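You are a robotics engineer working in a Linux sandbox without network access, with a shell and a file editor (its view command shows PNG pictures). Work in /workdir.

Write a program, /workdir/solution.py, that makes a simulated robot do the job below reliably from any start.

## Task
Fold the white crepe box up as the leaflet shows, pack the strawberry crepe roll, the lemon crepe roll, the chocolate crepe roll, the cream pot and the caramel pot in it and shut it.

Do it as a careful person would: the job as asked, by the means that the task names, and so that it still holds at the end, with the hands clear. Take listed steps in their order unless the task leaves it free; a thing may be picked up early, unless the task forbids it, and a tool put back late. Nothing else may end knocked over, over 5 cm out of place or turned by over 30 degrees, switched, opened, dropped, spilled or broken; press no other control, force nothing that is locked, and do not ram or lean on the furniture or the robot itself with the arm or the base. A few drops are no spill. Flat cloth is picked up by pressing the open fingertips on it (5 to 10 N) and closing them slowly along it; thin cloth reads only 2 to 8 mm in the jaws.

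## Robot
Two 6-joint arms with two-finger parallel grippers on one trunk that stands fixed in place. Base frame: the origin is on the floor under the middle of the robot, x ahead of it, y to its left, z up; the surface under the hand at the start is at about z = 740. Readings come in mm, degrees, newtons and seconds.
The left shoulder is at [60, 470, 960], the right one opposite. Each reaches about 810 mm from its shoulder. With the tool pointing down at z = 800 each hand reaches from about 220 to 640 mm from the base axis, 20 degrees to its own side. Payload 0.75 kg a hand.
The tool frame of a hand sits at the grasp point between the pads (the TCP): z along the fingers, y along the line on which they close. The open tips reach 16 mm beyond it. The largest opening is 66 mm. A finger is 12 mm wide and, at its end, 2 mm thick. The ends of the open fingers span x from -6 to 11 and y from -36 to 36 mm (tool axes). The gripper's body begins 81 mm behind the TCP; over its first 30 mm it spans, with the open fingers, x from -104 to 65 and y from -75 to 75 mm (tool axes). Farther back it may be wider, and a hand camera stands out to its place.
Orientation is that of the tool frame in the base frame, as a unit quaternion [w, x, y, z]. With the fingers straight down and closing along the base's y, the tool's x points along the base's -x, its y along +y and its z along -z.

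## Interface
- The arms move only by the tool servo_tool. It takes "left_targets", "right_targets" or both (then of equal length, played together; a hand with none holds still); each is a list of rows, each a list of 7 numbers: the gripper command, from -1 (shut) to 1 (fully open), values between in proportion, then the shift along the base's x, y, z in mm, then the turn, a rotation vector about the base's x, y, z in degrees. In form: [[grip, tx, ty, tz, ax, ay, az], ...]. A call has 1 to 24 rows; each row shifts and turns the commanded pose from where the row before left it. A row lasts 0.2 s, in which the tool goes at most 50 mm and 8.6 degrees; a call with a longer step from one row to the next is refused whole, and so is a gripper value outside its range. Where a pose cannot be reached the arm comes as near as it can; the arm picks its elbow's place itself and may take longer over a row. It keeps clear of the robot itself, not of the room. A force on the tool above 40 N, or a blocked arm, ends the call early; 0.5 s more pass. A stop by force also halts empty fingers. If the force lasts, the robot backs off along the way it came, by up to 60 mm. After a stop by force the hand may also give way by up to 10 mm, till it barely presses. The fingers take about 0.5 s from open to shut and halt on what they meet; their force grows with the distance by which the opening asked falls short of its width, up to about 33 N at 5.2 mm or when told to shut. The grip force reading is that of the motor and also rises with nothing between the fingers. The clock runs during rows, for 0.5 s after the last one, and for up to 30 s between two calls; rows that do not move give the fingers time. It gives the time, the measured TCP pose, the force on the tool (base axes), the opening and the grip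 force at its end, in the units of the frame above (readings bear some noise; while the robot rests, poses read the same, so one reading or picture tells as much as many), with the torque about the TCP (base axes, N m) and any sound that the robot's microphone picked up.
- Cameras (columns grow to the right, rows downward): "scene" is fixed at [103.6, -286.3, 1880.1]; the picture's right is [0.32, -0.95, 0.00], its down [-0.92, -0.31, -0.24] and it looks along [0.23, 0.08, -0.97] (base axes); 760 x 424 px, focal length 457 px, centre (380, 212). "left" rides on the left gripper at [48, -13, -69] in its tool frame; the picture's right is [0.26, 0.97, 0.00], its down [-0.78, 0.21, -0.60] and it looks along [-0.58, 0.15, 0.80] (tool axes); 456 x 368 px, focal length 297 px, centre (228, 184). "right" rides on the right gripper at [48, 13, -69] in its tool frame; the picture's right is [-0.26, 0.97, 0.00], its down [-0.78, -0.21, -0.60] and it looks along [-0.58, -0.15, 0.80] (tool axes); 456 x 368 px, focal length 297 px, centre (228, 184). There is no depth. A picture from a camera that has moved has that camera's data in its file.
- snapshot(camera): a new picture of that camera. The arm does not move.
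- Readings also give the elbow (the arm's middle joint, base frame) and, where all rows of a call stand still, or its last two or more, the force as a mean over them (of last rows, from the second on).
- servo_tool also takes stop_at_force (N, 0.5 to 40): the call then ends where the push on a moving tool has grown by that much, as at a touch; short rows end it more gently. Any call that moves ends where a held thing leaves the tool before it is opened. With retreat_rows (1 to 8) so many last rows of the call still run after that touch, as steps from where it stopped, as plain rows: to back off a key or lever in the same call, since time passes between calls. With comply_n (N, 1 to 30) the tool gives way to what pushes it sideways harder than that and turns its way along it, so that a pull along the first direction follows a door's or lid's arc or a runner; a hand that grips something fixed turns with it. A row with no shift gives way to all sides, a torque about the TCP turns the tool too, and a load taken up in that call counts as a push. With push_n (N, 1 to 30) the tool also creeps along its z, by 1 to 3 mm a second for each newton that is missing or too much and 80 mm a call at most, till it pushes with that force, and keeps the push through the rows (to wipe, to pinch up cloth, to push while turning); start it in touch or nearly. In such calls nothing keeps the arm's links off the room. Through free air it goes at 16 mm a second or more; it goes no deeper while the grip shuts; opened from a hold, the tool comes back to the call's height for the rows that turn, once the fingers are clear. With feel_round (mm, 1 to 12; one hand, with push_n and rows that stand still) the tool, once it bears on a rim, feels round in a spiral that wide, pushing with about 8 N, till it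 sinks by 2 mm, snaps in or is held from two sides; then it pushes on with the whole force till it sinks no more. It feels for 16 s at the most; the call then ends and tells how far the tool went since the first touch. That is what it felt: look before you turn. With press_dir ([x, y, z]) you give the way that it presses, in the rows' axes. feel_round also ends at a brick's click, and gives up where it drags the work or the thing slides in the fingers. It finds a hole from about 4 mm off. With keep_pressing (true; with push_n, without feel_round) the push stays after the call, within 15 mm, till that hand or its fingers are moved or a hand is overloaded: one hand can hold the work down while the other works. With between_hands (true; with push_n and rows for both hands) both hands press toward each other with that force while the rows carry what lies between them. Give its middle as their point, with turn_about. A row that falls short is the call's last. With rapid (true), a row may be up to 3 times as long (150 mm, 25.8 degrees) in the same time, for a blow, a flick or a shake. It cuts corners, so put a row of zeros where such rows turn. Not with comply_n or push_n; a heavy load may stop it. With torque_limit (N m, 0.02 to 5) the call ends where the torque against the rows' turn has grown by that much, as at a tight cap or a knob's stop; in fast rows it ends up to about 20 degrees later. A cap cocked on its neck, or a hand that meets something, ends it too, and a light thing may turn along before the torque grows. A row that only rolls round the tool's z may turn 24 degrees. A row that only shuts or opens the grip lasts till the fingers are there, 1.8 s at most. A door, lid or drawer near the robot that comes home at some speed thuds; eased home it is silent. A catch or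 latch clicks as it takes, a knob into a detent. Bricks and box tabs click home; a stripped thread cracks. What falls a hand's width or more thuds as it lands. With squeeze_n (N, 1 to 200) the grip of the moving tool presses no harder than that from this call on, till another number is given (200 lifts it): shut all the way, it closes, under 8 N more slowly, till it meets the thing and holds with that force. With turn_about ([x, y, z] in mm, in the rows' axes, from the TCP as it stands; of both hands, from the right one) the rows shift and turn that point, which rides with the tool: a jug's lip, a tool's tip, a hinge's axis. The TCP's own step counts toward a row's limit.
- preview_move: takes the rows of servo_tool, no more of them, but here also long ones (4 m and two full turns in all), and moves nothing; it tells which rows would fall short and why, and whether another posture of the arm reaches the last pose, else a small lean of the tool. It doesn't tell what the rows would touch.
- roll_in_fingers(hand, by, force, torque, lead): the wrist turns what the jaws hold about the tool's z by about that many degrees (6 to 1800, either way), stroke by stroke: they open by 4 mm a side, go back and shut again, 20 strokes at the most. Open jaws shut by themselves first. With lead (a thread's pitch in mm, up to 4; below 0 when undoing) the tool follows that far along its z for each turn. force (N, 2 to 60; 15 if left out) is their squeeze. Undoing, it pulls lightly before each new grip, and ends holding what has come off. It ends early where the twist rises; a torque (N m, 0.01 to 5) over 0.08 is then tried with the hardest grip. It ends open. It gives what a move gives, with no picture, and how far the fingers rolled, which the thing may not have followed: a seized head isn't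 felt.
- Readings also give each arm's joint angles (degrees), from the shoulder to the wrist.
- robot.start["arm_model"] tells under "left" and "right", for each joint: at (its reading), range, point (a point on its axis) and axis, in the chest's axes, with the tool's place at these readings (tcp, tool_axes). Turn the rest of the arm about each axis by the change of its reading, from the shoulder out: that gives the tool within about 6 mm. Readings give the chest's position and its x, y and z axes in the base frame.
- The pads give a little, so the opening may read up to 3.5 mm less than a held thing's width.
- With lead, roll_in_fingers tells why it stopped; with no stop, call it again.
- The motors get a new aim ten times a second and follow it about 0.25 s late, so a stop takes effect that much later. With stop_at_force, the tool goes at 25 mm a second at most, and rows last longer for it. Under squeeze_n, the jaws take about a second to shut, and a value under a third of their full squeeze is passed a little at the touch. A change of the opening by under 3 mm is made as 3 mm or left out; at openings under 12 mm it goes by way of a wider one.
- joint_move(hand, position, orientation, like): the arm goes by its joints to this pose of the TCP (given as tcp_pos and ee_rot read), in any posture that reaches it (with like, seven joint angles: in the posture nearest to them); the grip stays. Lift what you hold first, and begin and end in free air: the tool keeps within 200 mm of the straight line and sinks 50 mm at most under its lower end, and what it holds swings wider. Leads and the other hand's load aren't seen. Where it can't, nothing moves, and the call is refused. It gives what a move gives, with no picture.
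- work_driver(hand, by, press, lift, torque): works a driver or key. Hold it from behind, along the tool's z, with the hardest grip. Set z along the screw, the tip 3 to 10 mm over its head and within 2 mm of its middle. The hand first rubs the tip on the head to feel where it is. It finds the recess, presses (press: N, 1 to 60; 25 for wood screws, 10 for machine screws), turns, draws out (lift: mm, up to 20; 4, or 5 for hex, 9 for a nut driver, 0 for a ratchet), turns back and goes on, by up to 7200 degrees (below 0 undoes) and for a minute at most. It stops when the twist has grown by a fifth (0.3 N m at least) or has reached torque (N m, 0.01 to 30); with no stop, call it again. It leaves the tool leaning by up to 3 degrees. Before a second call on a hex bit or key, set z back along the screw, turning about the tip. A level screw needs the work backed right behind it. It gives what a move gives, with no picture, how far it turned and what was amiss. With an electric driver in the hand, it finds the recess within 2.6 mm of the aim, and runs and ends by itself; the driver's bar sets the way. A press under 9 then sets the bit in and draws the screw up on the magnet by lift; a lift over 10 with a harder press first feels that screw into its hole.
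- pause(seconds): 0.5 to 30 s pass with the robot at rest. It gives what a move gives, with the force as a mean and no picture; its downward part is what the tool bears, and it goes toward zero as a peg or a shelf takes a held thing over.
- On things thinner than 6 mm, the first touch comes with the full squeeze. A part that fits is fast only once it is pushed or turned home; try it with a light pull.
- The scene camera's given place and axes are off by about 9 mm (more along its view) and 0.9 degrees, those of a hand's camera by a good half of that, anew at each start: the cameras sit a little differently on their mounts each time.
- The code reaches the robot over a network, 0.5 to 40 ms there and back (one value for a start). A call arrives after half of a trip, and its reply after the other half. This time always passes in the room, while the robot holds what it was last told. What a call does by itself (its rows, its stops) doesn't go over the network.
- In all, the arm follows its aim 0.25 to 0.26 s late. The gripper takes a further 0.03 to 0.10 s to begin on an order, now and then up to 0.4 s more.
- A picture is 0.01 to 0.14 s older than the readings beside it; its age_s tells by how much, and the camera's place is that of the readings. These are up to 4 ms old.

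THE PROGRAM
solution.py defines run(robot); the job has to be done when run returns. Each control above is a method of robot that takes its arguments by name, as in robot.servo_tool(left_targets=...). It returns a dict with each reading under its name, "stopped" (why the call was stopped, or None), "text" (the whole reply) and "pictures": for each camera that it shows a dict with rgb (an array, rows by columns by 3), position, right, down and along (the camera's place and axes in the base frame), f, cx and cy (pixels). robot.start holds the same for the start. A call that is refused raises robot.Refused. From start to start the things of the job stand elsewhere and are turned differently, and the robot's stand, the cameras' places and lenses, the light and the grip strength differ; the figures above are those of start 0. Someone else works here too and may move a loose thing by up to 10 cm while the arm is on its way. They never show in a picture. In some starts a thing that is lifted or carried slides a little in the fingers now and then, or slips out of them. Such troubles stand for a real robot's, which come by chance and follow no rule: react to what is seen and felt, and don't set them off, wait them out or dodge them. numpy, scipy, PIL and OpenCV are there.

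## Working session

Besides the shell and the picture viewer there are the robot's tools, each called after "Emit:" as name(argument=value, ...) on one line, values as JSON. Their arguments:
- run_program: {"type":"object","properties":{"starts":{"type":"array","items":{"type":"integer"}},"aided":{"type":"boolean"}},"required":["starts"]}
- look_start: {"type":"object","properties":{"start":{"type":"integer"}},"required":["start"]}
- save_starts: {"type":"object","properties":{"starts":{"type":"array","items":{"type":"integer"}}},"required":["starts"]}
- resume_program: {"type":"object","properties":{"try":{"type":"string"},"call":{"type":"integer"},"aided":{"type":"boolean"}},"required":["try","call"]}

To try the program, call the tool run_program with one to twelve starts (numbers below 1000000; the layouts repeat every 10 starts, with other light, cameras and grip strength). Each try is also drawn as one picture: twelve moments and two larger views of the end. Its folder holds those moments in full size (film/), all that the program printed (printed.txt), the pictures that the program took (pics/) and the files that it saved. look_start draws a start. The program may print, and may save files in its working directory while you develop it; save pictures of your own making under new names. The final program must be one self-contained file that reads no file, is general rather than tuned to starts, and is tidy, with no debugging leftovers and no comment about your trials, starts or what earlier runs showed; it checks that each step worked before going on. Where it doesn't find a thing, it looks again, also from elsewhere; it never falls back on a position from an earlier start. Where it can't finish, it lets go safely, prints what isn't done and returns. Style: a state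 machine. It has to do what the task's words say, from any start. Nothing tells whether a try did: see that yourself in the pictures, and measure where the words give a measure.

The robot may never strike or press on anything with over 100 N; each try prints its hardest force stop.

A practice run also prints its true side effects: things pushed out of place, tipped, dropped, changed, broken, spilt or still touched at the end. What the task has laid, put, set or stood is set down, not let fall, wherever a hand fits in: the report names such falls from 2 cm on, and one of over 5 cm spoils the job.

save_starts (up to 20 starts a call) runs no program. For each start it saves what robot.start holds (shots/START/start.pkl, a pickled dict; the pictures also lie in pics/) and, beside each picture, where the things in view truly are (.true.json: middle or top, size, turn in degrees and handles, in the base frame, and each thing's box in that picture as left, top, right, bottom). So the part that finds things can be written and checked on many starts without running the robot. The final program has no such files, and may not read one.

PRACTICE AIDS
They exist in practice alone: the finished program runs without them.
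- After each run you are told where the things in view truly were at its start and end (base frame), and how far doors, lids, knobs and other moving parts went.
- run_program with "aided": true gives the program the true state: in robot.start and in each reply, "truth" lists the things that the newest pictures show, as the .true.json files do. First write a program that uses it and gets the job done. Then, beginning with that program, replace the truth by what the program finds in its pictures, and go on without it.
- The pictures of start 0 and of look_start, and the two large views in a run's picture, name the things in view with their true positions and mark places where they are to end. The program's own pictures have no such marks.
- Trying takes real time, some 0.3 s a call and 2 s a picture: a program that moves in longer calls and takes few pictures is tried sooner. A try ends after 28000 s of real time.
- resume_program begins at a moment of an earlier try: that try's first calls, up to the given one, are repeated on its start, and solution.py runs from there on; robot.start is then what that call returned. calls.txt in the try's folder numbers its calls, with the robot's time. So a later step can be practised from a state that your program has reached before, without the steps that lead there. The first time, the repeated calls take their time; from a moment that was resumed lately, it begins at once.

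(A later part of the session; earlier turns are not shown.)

```bash
cd /workdir; wc -l src/*; cat src/a_base.py src/b_arm.py
```

```text
   98 src/a_base.py
  288 src/b_arm.py
  171 src/c_box.py
  217 src/d_sight.py
   91 src/e_goods.py
  191 src/f_cell.py
  271 src/f_pack.py
  322 src/g_fold.py
  129 src/h_lid.py
  127 src/j_job.py
 1905 total
"""Fold a roll-end box up from its flat blank, pack it and shut it, with two arms.

Lengths are in mm, angles in degrees and forces in N.  The program works in a frame in which the
blank's lid lies to the robot's right; if it lies to the left, readings and orders are mirrored.
"""
import re
from collections import Counter, namedtuple
from copy import copy
from itertools import product

import cv2
import numpy as np
from scipy.spatial import ConvexHull
from scipy.spatial.transform import Rotation

TABLE = 740.0
EX, EY, EZ = np.eye(3)
ZERO = np.zeros(3)


class Trouble(Exception):
    """A step did not go as planned."""


class Slipped(Trouble):
    """What the fingers held has left them."""


# ---------------------------------------------------------------------------------- geometry

def vec(*values):
    return np.array(values, float)


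def norm(v):
    return float(np.linalg.norm(v))


def unit(v):
    return np.asarray(v, float) / norm(v)


def sin(angle):
    return np.sin(np.radians(angle))


def cos(angle):
    return np.cos(np.radians(angle))


def atan2(y, x):
    return np.degrees(np.arctan2(y, x))


def wrap(angle):
    return (angle + 180) % 360 - 180


def turn(rotation_vector):
    return cv2.Rodrigues(np.radians(np.asarray(rotation_vector, float)))[0]


def turn_vector(matrix):
    return Rotation.from_matrix(matrix).as_rotvec(degrees=True)


def tool_axes(along, closing):
    """The tool's orientation with its fingers along one direction and closing along another."""
    z = unit(along)
    y = unit(closing - z * (z @ closing))
    return np.column_stack([np.cross(y, z), y, z])


class Solid:
    """A convex body, given by its corners."""

    def __init__(self, corners):
        self.corners = np.array(corners, float)
        planes = np.unique(ConvexHull(self.corners).equations.round(5), axis=0)
        self.normals, self.offsets = planes[:, :3], planes[:, 3]

    @classmethod
    def block(cls, xs, ys, zs):
        return cls([(x, y, z) for x in xs for y in ys for z in zs])

    def distance(self, points):
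        """How far each point lies outside (less than the true distance near corners)."""
        return (points @ self.normals.T + self.offsets).max(-1)

    def hides(self, eye, points, margin=0.0):
        """Whether the body lies between the eye and each point."""
        start = self.normals @ eye + self.offsets - margin
        rate = (points - eye) @ self.normals.T
        with np.errstate(divide='ignore', invalid='ignore'):
            at = -start / rate
        enter = np.where(rate < 0, at, 0).max(1)
        leave = np.where(rate >= 0, at, 1).min(1)
        return np.maximum(enter, 0) < np.minimum(leave, 1)
# -------------------------------------------------------------------------------------- arms

OPEN = 66.0
TIP = vec(2.5, 0, 16)                       # the middle of the shut fingertips, in tool axes
DOWN = np.diag([-1.0, 1.0, -1.0])
MOST = 35.0                                 # the largest force reading that is planned for
JOINT_LOW = vec(-175, -102, 4, -172, 12, -172)
JOINT_HIGH = vec(175, 68, 176, 172, 124, 172)
PLAY = vec(.15, .68, .42, .2, .22, .2)      # how far friction keeps each joint behind its aim
SAG = vec(0, .16, .17, 1.0, .1, .3)         # how far each joint gives to gravity, per N m
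GIVE = vec(.8, .21, .21, .8, .35, 2.0)      # how far it gives to a load on the tool, per N m

BODY = [Solid.block((-24, 24), (-75, 75), (-125, -81)),
        Solid.block((38, 68), (-35, 35), (-95, -58)),
        Solid.block((-104, -24), (-45, 45), (-145, -92)),
        Solid.block((-35, 35), (-35, 35), (-200, -125))]
FINGER = Solid([(TIP[0] + x * half, y, z) for x in (-1, 1)
                for z, half, thick in ((16, 6, 2), (-39, 23, 20), (-62, 30, 20), (-81, 30, 20))
                for y in (0, thick)])
LINK = Solid.block((-32, 32), (-32, 32), (-30, 335))
STAND = [(solid, ZERO, np.eye(3)) for solid in [Solid.block((-280, 178), (-600, 600), (790, 830))] + [
    Solid([(60 + radius * cos(angle), y + radius * sin(angle), z) for angle in range(0, 360, 60)
           for radius, z in ((85, 830), (55, 990))]) for y in (470, -470)]]

Way = namedtuple('Way', 'p R grip push', defaults=(None, None))
Way.__doc__ = """A pose of the TCP, with the opening and the force to exert there."""


def way(place, axes, point=TIP, grip=None, push=None):
    """The Way that puts a point of the tool at a place."""
    return Way(place - axes @ point, axes, grip, push)


def finger_tip(side, opening=OPEN):
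    """The inner edge of the tip of the finger on the tool's +y or -y side."""
    return TIP + vec(0, side * opening / 2, 0)


class Arm:
    """One arm: its kinematics, its errors and what it was last told."""

    def __init__(self, name):
        self.name = name
        self.side = 1 if name == 'left' else -1
        self.shoulder = vec(60, 470 * self.side, 960)
        self.offset = np.zeros(6)       # true less read joint angles
        self.mount = np.zeros(6)        # shift and turn of the camera on its mount
        self.sense = np.zeros(6)        # which way each joint last moved
        self.read = self.aim = self.order = self.rest = None
        self.force = ZERO
        self.opening = self.grip = OPEN
        self.push = ZERO

    def chain(self, q):
        """The TCP's place and axes, and a point on and the direction of each joint's axis."""
        roll = -self.side * EZ
        links = ((ZERO, roll), (ZERO, EY), (vec(59.5, 0, 300), EY),
                 (300 * EZ, roll), (ZERO, EY), (ZERO, roll))
        p, R, points, axes = self.shoulder, np.eye(3), [], []
        for (shift, axis), angle in zip(links, q):
            p = p + R @ shift
            points.append(p)
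            axes.append(R @ axis)
            R = R @ turn(axis * angle)
        return p + 199.8 * R[:, 2], R, np.array(points), np.array(axes)

    def joints(self, p, R):
        """The joint angles for a pose of the TCP, or None if it is too far away."""
        wrist = p - 199.8 * R[:, 2] - self.shoulder
        upper, skew = np.hypot(59.5, 300), atan2(59.5, 300)
        c = (wrist @ wrist - upper ** 2 - 300 ** 2) / (600 * upper)
        if abs(c) > 1:
            return None
        bend = np.degrees(np.arccos(c))
        waist = atan2(wrist[1], wrist[0])
        lift = atan2(norm(wrist[:2]), wrist[2]) - atan2(300 * sin(bend), upper + 300 * c) - skew
        M = (turn(waist * EZ) @ turn((lift + bend + skew) * EY)).T @ R
        s = -self.side
        return vec(s * waist, lift, bend + skew, s * atan2(M[1, 2], M[0, 2]),
                   atan2(norm(M[:2, 2]), M[2, 2]), s * atan2(M[2, 1], -M[2, 0]))

    def reach(self, target):
        """The joint angles for a Way, or None if the arm can't take it with room to spare."""
        q = self.joints(target.p, target.R)
        if q is None or q[2] < 28 or np.any(q < JOINT_LOW) or np.any(q > JOINT_HIGH):
            return None
        return q

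    def follows(self, path):
        """Whether the arm can pass through these Ways without its wrist swinging round between them."""
        joints = [self.reach(target) for target in path]
        return all(q is not None for q in joints) and np.abs(np.diff(joints, axis=0)).max() < 70

    def pose(self):
        """Where the TCP truly is."""
        return Way(*self.chain(self.read + self.offset)[:2])

    def aimed(self):
        """Where the TCP is meant to be."""
        return Way(*self.chain(self.aim)[:2])

    def place(self, point=TIP):
        p, R = self.pose()[:2]
        return p + R @ point

    def lag(self, q, push):
        """How far the joints stay behind their orders at these angles."""
        p, R, points, axes = self.chain(q)
        elbow, wrist = points[2], points[3]
        moment = GIVE * np.sum(np.cross(axes, p - points) * push, 1) / 1000
        for last, mass, middle in ((2, .8, (self.shoulder + elbow) / 2), (3, .7, (elbow + wrist) / 2),
                                   (6, .8, wrist + R @ vec(-10, 0, 100))):
            moment[:last] += (SAG * np.cross(axes, middle - points)[:, 2])[:last] * mass * 9.81e-3
        return moment + PLAY * self.sense

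    def bearable(self, q, push):
        """As much of a push as keeps the force reading, with the joints' friction in it, off its limit."""
        p, _, points, axes = self.chain(q)
        levers = np.hstack([np.cross(axes, p - points) / 1000, axes])
        friction = np.linalg.solve(levers, PLAY * self.sense / GIVE)[:3]
        return next((push * share for share in np.arange(1, .3, -.03) if norm(push * share + friction) < MOST), push * .3)

    def row(self, q, grip, push):
        """The servo row that brings the joints to these true angles."""
        self.sense = np.clip(self.sense + (q - self.aim) / .08, -1, 1)
        self.aim, self.grip, self.push = q, grip, push
        p, R = self.chain(q - self.offset + self.lag(q, self.bearable(q, push)))[:2]
        (p0, R0), self.order = self.order, (p, R)
        return [np.clip(2 * grip / OPEN - 1, -1, 1), *(p - p0), *turn_vector(R @ R0.T)]

    def learn(self):
        """Work out, from where the arm has come to rest in free air, what the robot takes its order to be."""
        error = self.aim - self.read - self.offset
        stuck = np.abs(self.sense) < .9
        share = stuck * (np.clip(self.sense + error / PLAY, -1, 1) - self.sense) * PLAY
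        self.order = self.chain(self.aim - self.offset + self.lag(self.aim, ZERO) - error + share)[:2]
        return error

    def solids(self, q=None, opening=None):
        """The arm's bodies, each as (solid, origin, axes)."""
        p, R, points, _ = self.chain(self.read + self.offset if q is None else q)
        half = (self.opening if opening is None else opening) / 2
        parts = [(body, p, R) for body in BODY]
        parts += [(FINGER, p + R[:, 1] * s * half, R * vec(1, s, 1)) for s in (1, -1)]
        for a, b in ((points[0], points[2]), (points[2], points[3])):
            parts.append((LINK, a, tool_axes(b - a, np.cross(b - a, EZ) + 1e-6 * EY)))
        return parts


class Robot:
    """The two arms, moved in true coordinates, and the cameras."""

    def __init__(self, link):
        self.link = link
        self.mirrored = False
        self.left, self.right = self.arms = Arm('left'), Arm('right')
        self.clicks = 0
        self.take(link.start)
        for arm in self.arms:
            self.restart(arm)
            arm.order = (arm.order[0] + vec(1, 0, 8), DOWN)

    def outer(self, name):
        """What the robot calls this hand or camera."""
        return {'left': 'right', 'right': 'left'}.get(name, name) if self.mirrored else name

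    def flip(self):
        return vec(1, -1 if self.mirrored else 1, 1)

    def mirror(self):
        """Swap left and right in all that follows."""
        self.mirrored = not self.mirrored
        self.left, self.right = self.arms = self.right, self.left
        m = vec(1, -1, 1)
        for arm, name in zip(self.arms, ('left', 'right')):
            arm.name, arm.side, arm.shoulder = name, -arm.side, arm.shoulder * m
            arm.order = (arm.order[0] * m, arm.order[1] * np.outer(m, m))

    def take(self, reply):
        m = self.flip()
        for arm in self.arms:
            name = self.outer(arm.name)
            w, x, y, z = reply[name + '_ee_rot']
            R = Rotation.from_quat([x, y, z, w]).as_matrix() * np.outer(m, m)
            q = arm.joints(np.array(reply[name + '_tcp_pos']) * m, R)
            arm.read = np.delete(reply[name + '_joint angles'], 2) if q is None else q
            arm.opening = reply[name + '_opening']
            arm.force = np.array(reply[name + '_force']) * m
        self.time = reply['t']
        self.clicks += sum(line.count('click') for line in reply['text'].splitlines() if line.startswith('heard'))

    @staticmethod
    def restart(arm):
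        """After a stop the orders go on from where the arm stands."""
        arm.aim, arm.order, arm.push = arm.read + arm.offset, arm.chain(arm.read)[:2], ZERO

    def play(self, steps, holding=False, **options):
        """Send each arm through its list of (joint angles, opening, push)."""
        m = self.flip()
        signs = np.r_[1, m, m * m[1]]
        table, owners = [], []
        for i in range(max(map(len, steps.values()))):
            rows = np.array([signs * arm.row(*path[min(i, len(path) - 1)]) for arm, path in steps.items()])
            parts = int(max(max(norm(row[1:4]) / 49, norm(row[4:]) / 8.5) for row in rows)) + 1
            rows[:, 1:] /= parts
            table, owners = table + [rows] * parts, owners + [i] * parts
        for first in range(0, len(table), 24):
            chunk = np.array(table[first:first + 24])
            rows = {self.outer(arm.name) + '_targets': chunk[:, i].tolist() for i, arm in enumerate(steps)}
            reply = self.link.servo_tool(**rows, **options)
            self.take(reply)
            why = reply['stopped'] or ('out of reach' if any('reach' in key for key in reply) else '')
            if not why:
                continue
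            for arm in steps:
                self.restart(arm)
            if 'left the tool' not in why:
                raise Trouble(f'the move was stopped: {why}')
            if holding:
                raise Slipped('what the fingers held has left them')
            row = re.search(r'row (\d+)', why)
            done = owners[first + min(int(row[1]) if row else 24, len(chunk)) - 1]
            return self.play({arm: path[min(done, len(path) - 1):] for arm, path in steps.items()}, **options)

    def move(self, paths, speed=26.0, spin=5.5, hold=0, **options):
        """Move the arms in straight lines through their Ways, which they pass together."""
        paths = {arm: [path] if isinstance(path, Way) else path for arm, path in paths.items()}
        now = {arm: arm.aimed()._replace(grip=arm.grip, push=arm.push) for arm in paths}
        steps = {arm: [] for arm in paths}
        for i in range(max(map(len, paths.values()))):
            legs, count = {}, 1
            for arm, path in paths.items():
                a, b = now[arm], path[min(i, len(path) - 1)]
                b = Way(b.p, b.R, a.grip if b.grip is None else b.grip, ZERO if b.push is None else b.push)
                swing = turn_vector(b.R @ a.R.T)
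                count = max(count, int(np.ceil(max(norm(b.p - a.p) / speed + norm(b.push - a.push) / 12, norm(swing) / spin) - 1e-3)))
                legs[arm], now[arm] = (a, b, swing), b
            for arm, (a, b, swing) in legs.items():
                for t in np.arange(1, count + 1) / count:
                    q = arm.reach(Way(a.p + (b.p - a.p) * t, turn(swing * t) @ a.R))
                    if q is None:
                        raise Trouble(f'the {self.outer(arm.name)} arm does not reach {b.p.round()}')
                    steps[arm].append((q, a.grip + (b.grip - a.grip) * t, a.push + (b.push - a.push) * t))
        self.play({arm: path + path[-1:] * hold for arm, path in steps.items()}, **options)

    def swing(self, targets):
        """Move the arms through free air, each joint evenly."""
        steps = {}
        for arm, target in targets.items():
            end = arm.reach(target)
            if end is None:
                raise Trouble(f'the {self.outer(arm.name)} arm does not reach {target.p.round()}')
            probe = [arm.chain(q) for q in np.linspace(arm.aim, end, 11)]
            pace = max(max(norm(a[0] - b[0]) / 34, norm(turn_vector(a[1] @ b[1].T)) / 6.8)
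                       for a, b in zip(probe, probe[1:]))
            grip = arm.grip if target.grip is None else target.grip
            steps[arm] = [(q, grip, ZERO) for q in np.linspace(arm.aim, end, int(10 * pace) + 2)[1:]]
        self.play(steps)
        for arm in steps:
            arm.learn()

    def settle(self, *arms, within=0.7):
        """Correct what the arms, in free air, still are off their aims."""
        for _ in range(2):
            off = [arm for arm in arms if norm(arm.pose().p - arm.aimed().p) > within]
            if not off:
                break
            for arm in off:
                error = arm.learn()
                arm.sense = np.where(np.abs(error) > .04, np.sign(error), arm.sense)
            self.play({arm: [(arm.aim, arm.grip, ZERO)] for arm in off})

    def set_grip(self, arm, opening, rows=3, **options):
        self.play({arm: [(arm.aim, opening, arm.push)] * rows}, **options)

    def wait(self, seconds):
        self.take(self.link.pause(seconds=seconds))

    def picture(self, camera):
        """A new picture, as (pixels, focal length, centre, camera place, camera axes)."""
        name = self.outer(camera)
        shot = self.link.snapshot(camera=name)['pictures'][name]
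        m = self.flip()
        rgb, centre = np.asarray(shot['rgb']), vec(shot['cx'], shot['cy'])
        axes = np.column_stack([shot['right'], shot['down'], shot['along']]) * m[:, None]
        if self.mirrored:
            rgb, centre[0], axes[:, 0] = rgb[:, ::-1].copy(), rgb.shape[1] - centre[0], -axes[:, 0]
        return rgb, shot['f'], centre - .5, np.array(shot['position']) * m, axes
```

```bash
cd /workdir; cat src/c_box.py src/d_sight.py
```

```text
# --------------------------------------------------------------------------------------- box

CARD = 3.2          # thickness of the card
NEAR, FAR = -1, 1   # the box's two sides, as the robot sees them

# Lightness and warmth, beyond the table's, of level card, upright card and cut edges, and what a crease takes off.
LIT, SHADE, CUT, SCORE = vec(.5, .24), vec(.08, .33), vec(-.3, .75), vec(.11, 0)


def both_halves(half):
    return half + [(-x, y) for x, y in reversed(half)]


class Panel:
    """One flat part of the blank.  The blank's x runs across it, its y toward the front wall."""

    def __init__(self, parent, hinge, outward, outline):
        self.parent = parent
        self.hinge, self.outward = vec(*hinge, 0), vec(*outward, 0)
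        self.outline = np.array([(x, y, 0) for x, y in outline], float)
        self.solid = Solid([p + EZ * z for p in self.outline for z in (-CARD / 2, CARD / 2)])


def make_panels():
    panels = {
        'base': Panel(None, (0, 0), (0, 0), both_halves([(101.6, -106.5), (101.6, 106.5)])),
        'front': Panel('base', (0, 106.5), (0, 1), both_halves([(102.7, 106.5), (102.7, 159.7)])),
        'rim': Panel('front', (0, 159.7), (0, 1), both_halves([(98.2, 159.7), (98.2, 166.3)])),
        'inner': Panel('rim', (0, 166.3), (0, 1), both_halves([(98, 166.3), (95.7, 216.6)])),
        'back': Panel('base', (0, -106.5), (0, -1), both_halves([(101.3, -106.5), (101.3, -159.8)])),
        'lid': Panel('back', (0, -159.8), (0, -1), both_halves([(97.2, -159.8), (97.2, -362.6)])),
        'flap': Panel('lid', (0, -362.6), (0, -1), both_halves([(92, -362.6), (80.5, -407)]))}
    ear = [(104.3, 103.1), (152.7, 103.1), (152.7, 142), (142.5, 162.2), (104.3, 162.2)]
    wing = [(97.2, 165.3), (105.6, 168), (112.2, 172), (119.8, 180), (125.6, 188), (132.4, 200),
            (140.6, 217), (140.6, 338), (97.2, 355.5)]
    for s in (NEAR, FAR):
        panels['side', s] = Panel('base', (101.6 * s, 0), (s, 0), [
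            (x * s, y) for x, y in ((101.6, -103.1), (154.5, -103.1), (154.5, 103.1), (101.6, 103.1))])
        for name, end in (('front ear', 1), ('back ear', -1)):
            panels[name, s] = Panel(('side', s), (128.5 * s, 103.1 * end), (0, end),
                                    [(x * s, y * end) for x, y in ear])
        panels['wing', s] = Panel('lid', (97.2 * s, -260), (s, 0), [(x * s, -y) for x, y in wing])
    return panels


PANELS = make_panels()
NAMES = list(PANELS)
INDEX = {name: i for i, name in enumerate(NAMES)}
WIDTH = {'side': 52.9, 'wing': 43.4, 'flap': 44.4, 'inner': 50.3}


def lineage(name):
    return [] if name is None else [name] + lineage(PANELS[name].parent)


# CARRIES[i, j]: turning panel i about its hinge moves panel j.
CARRIES = np.array([[a in lineage(b) for b in NAMES] for a in NAMES])


SLOT_MIDDLE, SLOT_HALF = vec(56, 99.6), vec(18, 2.1)
LINE = 1.7          # half the width of the line that marks a crease


def trace_blank(step=7.0):
    """The panels' bounding planes, each with whether it is creased, and points along all edges and lines."""
    planes, lines = [], []
    for name, panel in PANELS.items():
        own = [(0, 0, s, -CARD / 2, 0) for s in (1, -1)]
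        for a, b in zip(panel.outline, np.roll(panel.outline, -1, 0)):
            normal = unit(np.cross(b - a, EZ))
            normal *= np.sign(normal @ (a - panel.outline.mean(0)))
            creased = any(other.solid.distance((a + b) / 2 + normal / 2) < 0 for other in PANELS.values())
            own.append((*normal, -normal @ a, creased))
            lines += [(name, a + shift, b + shift) for shift in (EZ * CARD / 2 - normal * LINE * creased, -EZ * CARD / 2)]
        planes.append(own + own[:1] * (11 - len(own)))
    for side, edge in product((NEAR, FAR), (-1, 1)):
        lines.append(('base', *(vec(*(SLOT_MIDDLE + SLOT_HALF * (end, edge)) * (side, 1), CARD / 2) for end in (-1, 1))))
    points = [(INDEX[name], a + (b - a) * (i + .5) / count, unit(b - a))
              for name, a, b in lines for count in [round(norm(b - a) / step)] for i in range(count)]
    return [np.array(planes, float).transpose(1, 0, 2)] + [np.array(column) for column in zip(*points)]


PLANES, EDGE_PANEL, EDGE_POINT, EDGE_TANGENT = trace_blank()
Hinge = namedtuple('Hinge', 'origin out up axis')
Hinge.__doc__ = """A crease: its middle, and its panel's direction and inner face's normal."""


class Box:
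    """Where the box stands and how far each of its creases is folded."""

    def __init__(self, x=0.0, y=0.0, yaw=0.0):
        self.pose = vec(x, y, TABLE + CARD / 2, 0, 0, yaw)     # place, tilts about x and y, yaw
        self.angles = np.zeros(len(NAMES))

    def __getitem__(self, name):
        return self.angles[INDEX[name]]

    def __setitem__(self, name, angle):
        self.angles[INDEX[name]] = angle

    def folded(self, angles):
        """A copy with some creases at other angles."""
        box = Box()
        box.pose, box.angles = self.pose.copy(), self.angles.copy()
        for name, angle in angles.items():
            box[name] = angle
        return box

    @property
    def axes(self):
        return turn([*self.pose[3:5], 0]) @ turn(self.pose[5] * EZ)

    def frames(self):
        """For each panel the (shift, rotation) that takes the flat blank's points to their places."""
        frames = {'base': (self.pose[:3].copy(), self.axes)}
        for name, panel in PANELS.items():
            if panel.parent:
                shift, R = frames[panel.parent]
                own = R @ turn(np.cross(panel.outward, EZ) * self[name])
                frames[name] = (shift + (R - own) @ panel.hinge, own)
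        return frames

    def point(self, name, x, y, z=0.0):
        """Where a point of the flat blank is, z over the middle of this panel's card."""
        shift, R = self.frames()[name]
        return shift + R @ vec(x, y, z)

    def at(self, x, y, height=0.0):
        """A place in the base's axes, at a height over the table."""
        return self.point('base', x, y, height - CARD / 2)

    def hinge(self, name, angle=None):
        shift, R = (self if angle is None else self.folded({name: angle})).frames()[name]
        out, up = R @ PANELS[name].outward, R[:, 2]
        return Hinge(shift + R @ PANELS[name].hinge, out, up, np.cross(out, up))

    def lip(self, name, angle):
        """The middle of the outer face's free edge, with the panel folded this far."""
        hinge = self.hinge(name, angle)
        return hinge.origin + hinge.out * WIDTH[name[0] if type(name) is tuple else name] - hinge.up * CARD / 2

    def solids(self):
        return [(PANELS[name].solid, *frame) for name, frame in self.frames().items()]

    def placing(self):
        """The frames as two arrays."""
        return [np.array(column) for column in zip(*self.frames().values())]

    def edges(self, which):
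        """The places and directions of these edge points."""
        shifts, turns = (column[EDGE_PANEL[which]] for column in self.placing())
        return [shifts + np.einsum('nij,nj->ni', turns, EDGE_POINT[which]), np.einsum('nij,nj->ni', turns, EDGE_TANGENT[which])]

    def tints(self, eye, rays):
        """How much lighter and warmer than the table it looks along each ray."""
        shifts, turns = self.placing()
        normals = np.einsum('pij,mpj->mpi', turns, PLANES[..., :3])
        heights = np.sum(normals * (eye - shifts), 2, keepdims=True) + PLANES[..., 3:4] + 1e-6
        nearness = (normals / -heights).astype(np.float32) @ rays.T.astype(np.float32)
        fronts = nearness + (heights < 0).astype(np.float32)
        enter, leave = fronts.min(0), (nearness - (heights > 0).astype(np.float32)).max(0)
        enter *= enter > np.maximum(leave, 0)
        each, panel = np.arange(len(rays)), enter.argmax(0)
        plane, met = fronts[:, panel, each].argmin(0), enter[panel, each]
        spot = np.einsum('ni,nij->nj', eye + rays / np.maximum(met, 1e-6)[:, None] - shifts[panel], turns[panel])
        own = PLANES[:, panel]
        line = (plane == 0) & np.any(own[..., 4] * (np.sum(own[..., :3] * spot, 2) + own[..., 3] > -LINE), 0)
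        tints = SHADE + np.clip(normals[plane, panel, 2:], 0, 1) * (LIT - SHADE) - line[:, None] * SCORE
        tints[(plane > 1) & (own[plane, each, 4] == 0)] = CUT
        slot = np.all(np.abs(np.column_stack([np.abs(spot[:, 0]), spot[:, 1]]) - SLOT_MIDDLE) < SLOT_HALF, 1)
        return tints * ((met > 0) & ~slot)[:, None]
# ------------------------------------------------------------------------------------- sight

def sample(image, places):
    """The image's values at an array of (column, row) places."""
    if not places.size:
        return np.zeros(places.shape[:-1] + image.shape[2:])
    flat = places.reshape(-1, places.shape[-2], 2).astype(np.float32)
    values = cv2.remap(image, flat[..., 0], flat[..., 1], cv2.INTER_LINEAR, borderMode=cv2.BORDER_REPLICATE)
    return values.reshape(places.shape[:-1] + image.shape[2:])


def hidden(solids, eye, points, margin=0.0):
    """Which points the solids hide from the eye."""
    covered = np.zeros(len(points), bool)
    for solid, origin, axes in solids:
        covered |= solid.hides((eye - origin) @ axes, (points - origin) @ axes, margin)
    return covered


def tint_image(rgb):
    """A picture's lightness and warmth."""
    rgb = rgb.astype(np.float32) + 25
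    return np.dstack([np.log(rgb.mean(2)), 3 * cv2.GaussianBlur(np.log(rgb[..., 0] / rgb[..., 2]), (0, 0), .7)])


Outline = namedtuple('Outline', 'which points pixels across contrast')
Outline.__doc__ = """Edge points in a view: indices, places, pixels, normals and the change of tint across each."""


class View:
    """One picture, with what is known of its camera's pose."""

    def __init__(self, robot, camera, scene_error):
        self.rgb, self.focal, self.centre, place, axes = robot.picture(camera)
        self.tints = tint_image(self.rgb)
        self.size = vec(*self.rgb.shape[1::-1])
        self.arm = next((arm for arm in robot.arms if arm.name == camera), None)
        self.slack = np.zeros(6)        # what is left of the camera's error in this picture alone
        self.given, self.error = (place, axes), scene_error
        self.width = 1.0                # how far, in pixels, an edge's two sides lie from it
        if self.arm:
            self.read = self.arm.read.copy()
            p, R = self.arm.chain(self.read)[:2]
            self.given, self.error, self.width = (R.T @ (place - p), R.T @ axes), self.arm.mount, 1.7
        self.update()
        grid = np.dstack(np.meshgrid(*(np.arange(3, size + 3, 6) for size in self.size)))
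        ends = self.eye + 4000 * self.rays(grid.reshape(-1, 2))
        covered = hidden(sum((arm.solids() for arm in robot.arms if arm is not self.arm), STAND), self.eye, ends, 9)
        if self.arm:
            covered |= hidden(self.arm.solids()[len(BODY):-2], self.eye, ends, 3.5)
        self.clear = ~covered.reshape(grid.shape[:2])

    def update(self):
        """Work out the camera's pose, and how each unknown moves it: as (values, points, axes, slides)."""
        place, axes = self.given[0] + self.error[:3], turn(self.error[3:]) @ self.given[1]
        self.motions, R = [], np.eye(3)
        slides = np.arange(6) < 3
        if self.arm:
            p, R, points, directions = self.arm.chain(self.read + self.arm.offset)
            place, axes = p + R @ place, R @ axes
            self.motions.append((self.arm.offset, points, directions, np.zeros(6, bool)))
        self.eye, self.axes = place + self.slack[:3], turn(self.slack[3:]) @ axes
        self.motions += [(values, np.tile(self.eye, (6, 1)), np.vstack([frame.T, frame.T]), slides)
                         for values, frame in ((self.error, R), (self.slack, np.eye(3)))]

    def project(self, points):
        local = (points - self.eye) @ self.axes
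        return local[..., :2] / np.maximum(local[..., 2:], 5) * self.focal + self.centre

    def rays(self, pixels):
        return np.concatenate([(pixels - self.centre) / self.focal, np.ones_like(pixels[..., :1])], -1) @ self.axes.T

    def ground(self, pixels, height):
        """The points at a height that these pixels show."""
        rays = self.rays(pixels)
        return self.eye + rays * (height - self.eye[2]) / rays[..., 2:]

    def shows(self, pixels):
        """Which of these pixels lie in the picture and not on the robot."""
        cells = (pixels.clip(0, self.size - 1) / 6).astype(int)
        return np.all((pixels > 2) & (pixels < self.size - 3), -1) & self.clear[cells[..., 1], cells[..., 0]]

    def outline(self, box, panels=None, beyond=0):
        """The edges of the box that this view should show, and those so many pixels beyond its border."""
        which = np.arange(len(EDGE_PANEL)) if panels is None else np.nonzero(panels[EDGE_PANEL])[0]
        points, tangents = box.edges(which)
        pixels = self.project(points)
        keep = self.shows(pixels) | np.all(np.abs(pixels - self.size / 2) < self.size / 2 + beyond, 1) & (beyond > 0)
        keep &= (points - self.eye) @ self.axes[:, 2] > 25
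        which, points, pixels = which[keep], points[keep], pixels[keep]
        along = self.project(points + tangents[keep]) - pixels
        across = along[:, ::-1] * vec(1, -1) / (np.linalg.norm(along, axis=1, keepdims=True) + 1e-9)
        sides = box.tints(self.eye, self.rays(np.vstack([pixels - across * self.width / 2, pixels + across * self.width / 2])))
        contrast = sides[:len(which)] - sides[len(which):]
        keep = np.linalg.norm(contrast, axis=1) > (.1 if self.arm else .15)
        return Outline(*(column[keep] for column in (which, points, pixels, across, contrast)))

    def steps(self, outline, pixels):
        """How much the tint changes, in the way that it should, if the edges lie at these pixels."""
        side = outline.across * self.width
        change = sample(self.tints, pixels - side) - sample(self.tints, pixels + side)
        return np.sum(change * outline.contrast, -1) / np.linalg.norm(outline.contrast, axis=1)

    def match(self, box, span, panels=None):
        """Look for the box's edges within span pixels: indices, found pixels, normals and weights."""
        outline = self.outline(box, panels)
        offsets = np.linspace(-span, span, 25)
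        steps = self.steps(outline, outline.pixels + outline.across * offsets[:, None, None])
        best = (np.minimum(steps, .25 + .2 * steps) * (1 - .4 * (offsets[:, None] / span) ** 2)).argmax(0)
        weights = np.clip(steps.max(0) / .25, 0, 1) ** 2 * (best > 0) * (best < len(offsets) - 1)
        return outline.which, outline.pixels + outline.across * offsets[best, None], outline.across, weights

    def support(self, box, panels=None, span=1.0):
        """For each edge point in view, how far the picture bears it out (0 to 1), and how much that counts."""
        outline = self.outline(box, panels)
        expected = np.minimum(np.linalg.norm(outline.contrast, axis=1), .45)
        offsets = np.linspace(-span, span, 5)[:, None, None] * self.width
        steps = self.steps(outline, outline.pixels + outline.across * offsets).max(0)
        return np.clip(2 * steps / expected, 0, 1), expected / .45

    def agreement(self, box, panels=None):
        """How well the picture bears the box out, from 0 to 1."""
        support, weights = self.support(box, panels)
        return support @ weights / (weights.sum() + 2)


def box_motions(box):
    """How the box's pose and its creases move its points, as in View.motions."""
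    frames = box.frames()
    hinges = [(shift + R @ PANELS[name].hinge, R @ np.cross(PANELS[name].outward, EZ))
              for name, (shift, R) in ((name, frames[name]) for name in NAMES)]
    return [(box.pose, np.tile(box.pose[:3], (6, 1)), np.vstack([np.eye(3)] * 2), np.arange(6) < 3),
            (box.angles, *map(np.array, zip(*hinges)), np.zeros(len(NAMES), bool))]


def fit(views, box, unknowns, spans=(8, 5, 3, 2.5), panels=None):
    """Adjust the unknowns, each (array, expected values, spreads), till the box's edges fit the views."""
    ends = np.cumsum([len(values) for values, _, _ in unknowns])
    columns = {id(values): slice(end - len(values), end) for (values, _, _), end in zip(unknowns, ends)}
    expected = np.concatenate([np.broadcast_to(mean, len(values)) for values, mean, _ in unknowns])
    firmness = np.concatenate([np.broadcast_to(spread, len(values)) for values, _, spread in unknowns]) ** -2.0
    for span in spans:
        matches = [view.match(box, span if view.arm else max(2, span / 2), panels) for view in views]
        for _ in range(2):
            normal = np.diag(firmness)
            slope = firmness * (np.concatenate([values for values, _, _ in unknowns]) - expected)
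            own_motions = box_motions(box)
            for view, (which, found, across, trust) in zip(views, matches):
                points = box.edges(which)[0]
                local = (points - view.eye) @ view.axes
                misses = np.sum((view.project(points) - found) * across, 1)
                pull = np.column_stack([across, -np.sum(across * local[:, :2], 1) / local[:, 2]])
                pull = pull * view.focal / local[:, 2:] @ view.axes.T
                rates = np.zeros((len(which), ends[-1]))
                for sign, motions in ((-1, view.motions), (1, own_motions)):
                    for values, origins, axes, slides in motions:
                        if id(values) in columns:
                            spin = np.cross(points, pull) @ axes.T - pull @ np.cross(axes, origins).T
                            rate = np.where(slides, pull @ axes.T, np.radians(spin))
                            if values is box.angles:
                                rate *= CARRIES[:, EDGE_PANEL[which]].T
                            rates[:, columns[id(values)]] = sign * rate
                weights = .5 * trust / view.width ** 2 / (1 + (misses / max(.7, span / 4)) ** 2)
                normal += rates.T @ (rates * weights[:, None])
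                slope += rates.T @ (misses * weights)
            step = np.linalg.solve(normal, slope)
            for values, _, _ in unknowns:
                values -= step[columns[id(values)]]
            for view in views:
                view.update()


def blurred(view, blur):
    """The same view, made to show its edges from farther off."""
    soft = copy(view)
    soft.tints = cv2.GaussianBlur(view.tints, (0, 0), blur)
    return soft


def thinned(outline, most=130):
    return Outline(*(column[np.linspace(0, len(column) - 1, min(most, len(column))).astype(int)] for column in outline))


def search(view, box, yaws, reach, step, panels=None):
    """The best yaw and place, within reach, for the box as it is folded."""
    soft, best = blurred(view, step / 6), (-np.inf, None)
    ticks = np.arange(-(reach // step), reach // step + 1) * step
    shifts = np.array([(x, y, 0) for x in ticks for y in ticks])
    for yaw in yaws:
        trial = box.folded({})
        trial.pose[5] = yaw
        outline = thinned(view.outline(trial, panels, 200 if reach > 50 else 0))
        pixels = view.project(outline.points + shifts[:, None])
        scores = np.sum(np.clip(soft.steps(outline, pixels) / .13, -.3, 1) * view.shows(pixels), 1) / (len(outline.which) + 5)
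        if scores.max() > best[0]:
            trial.pose[:3] += shifts[scores.argmax()]
            best = (scores.max(), trial.pose)
    box.pose[:] = best[1]


def align(view, box, reach):
    """Turn a hand's view, by its slack and within reach pixels, till the box's edges roughly fit."""
    soft = blurred(view, 2)
    shifts = np.array(list(product(range(-reach, reach + 1, 3), repeat=2)), float)
    start, best = view.axes.copy(), (-np.inf, view.slack[3:].copy())
    for roll in np.arange(-6, 6.1, 1.5):
        view.slack[3:] = start[:, 2] * roll
        view.update()
        outline = thinned(view.outline(box, beyond=reach))
        pixels = outline.pixels + shifts[:, None]
        scores = np.sum(np.clip(soft.steps(outline, pixels), -.06, .2) * view.shows(pixels), 1)
        scores *= 1 - .1 * np.sum(shifts ** 2, 1) / reach ** 2
        if scores.max() > best[0]:
            du, dv = np.degrees(shifts[scores.argmax()] / view.focal) * .85
            best = (scores.max(), start @ vec(dv, -du, roll))
    view.slack[3:] = best[1]
    view.update()
```

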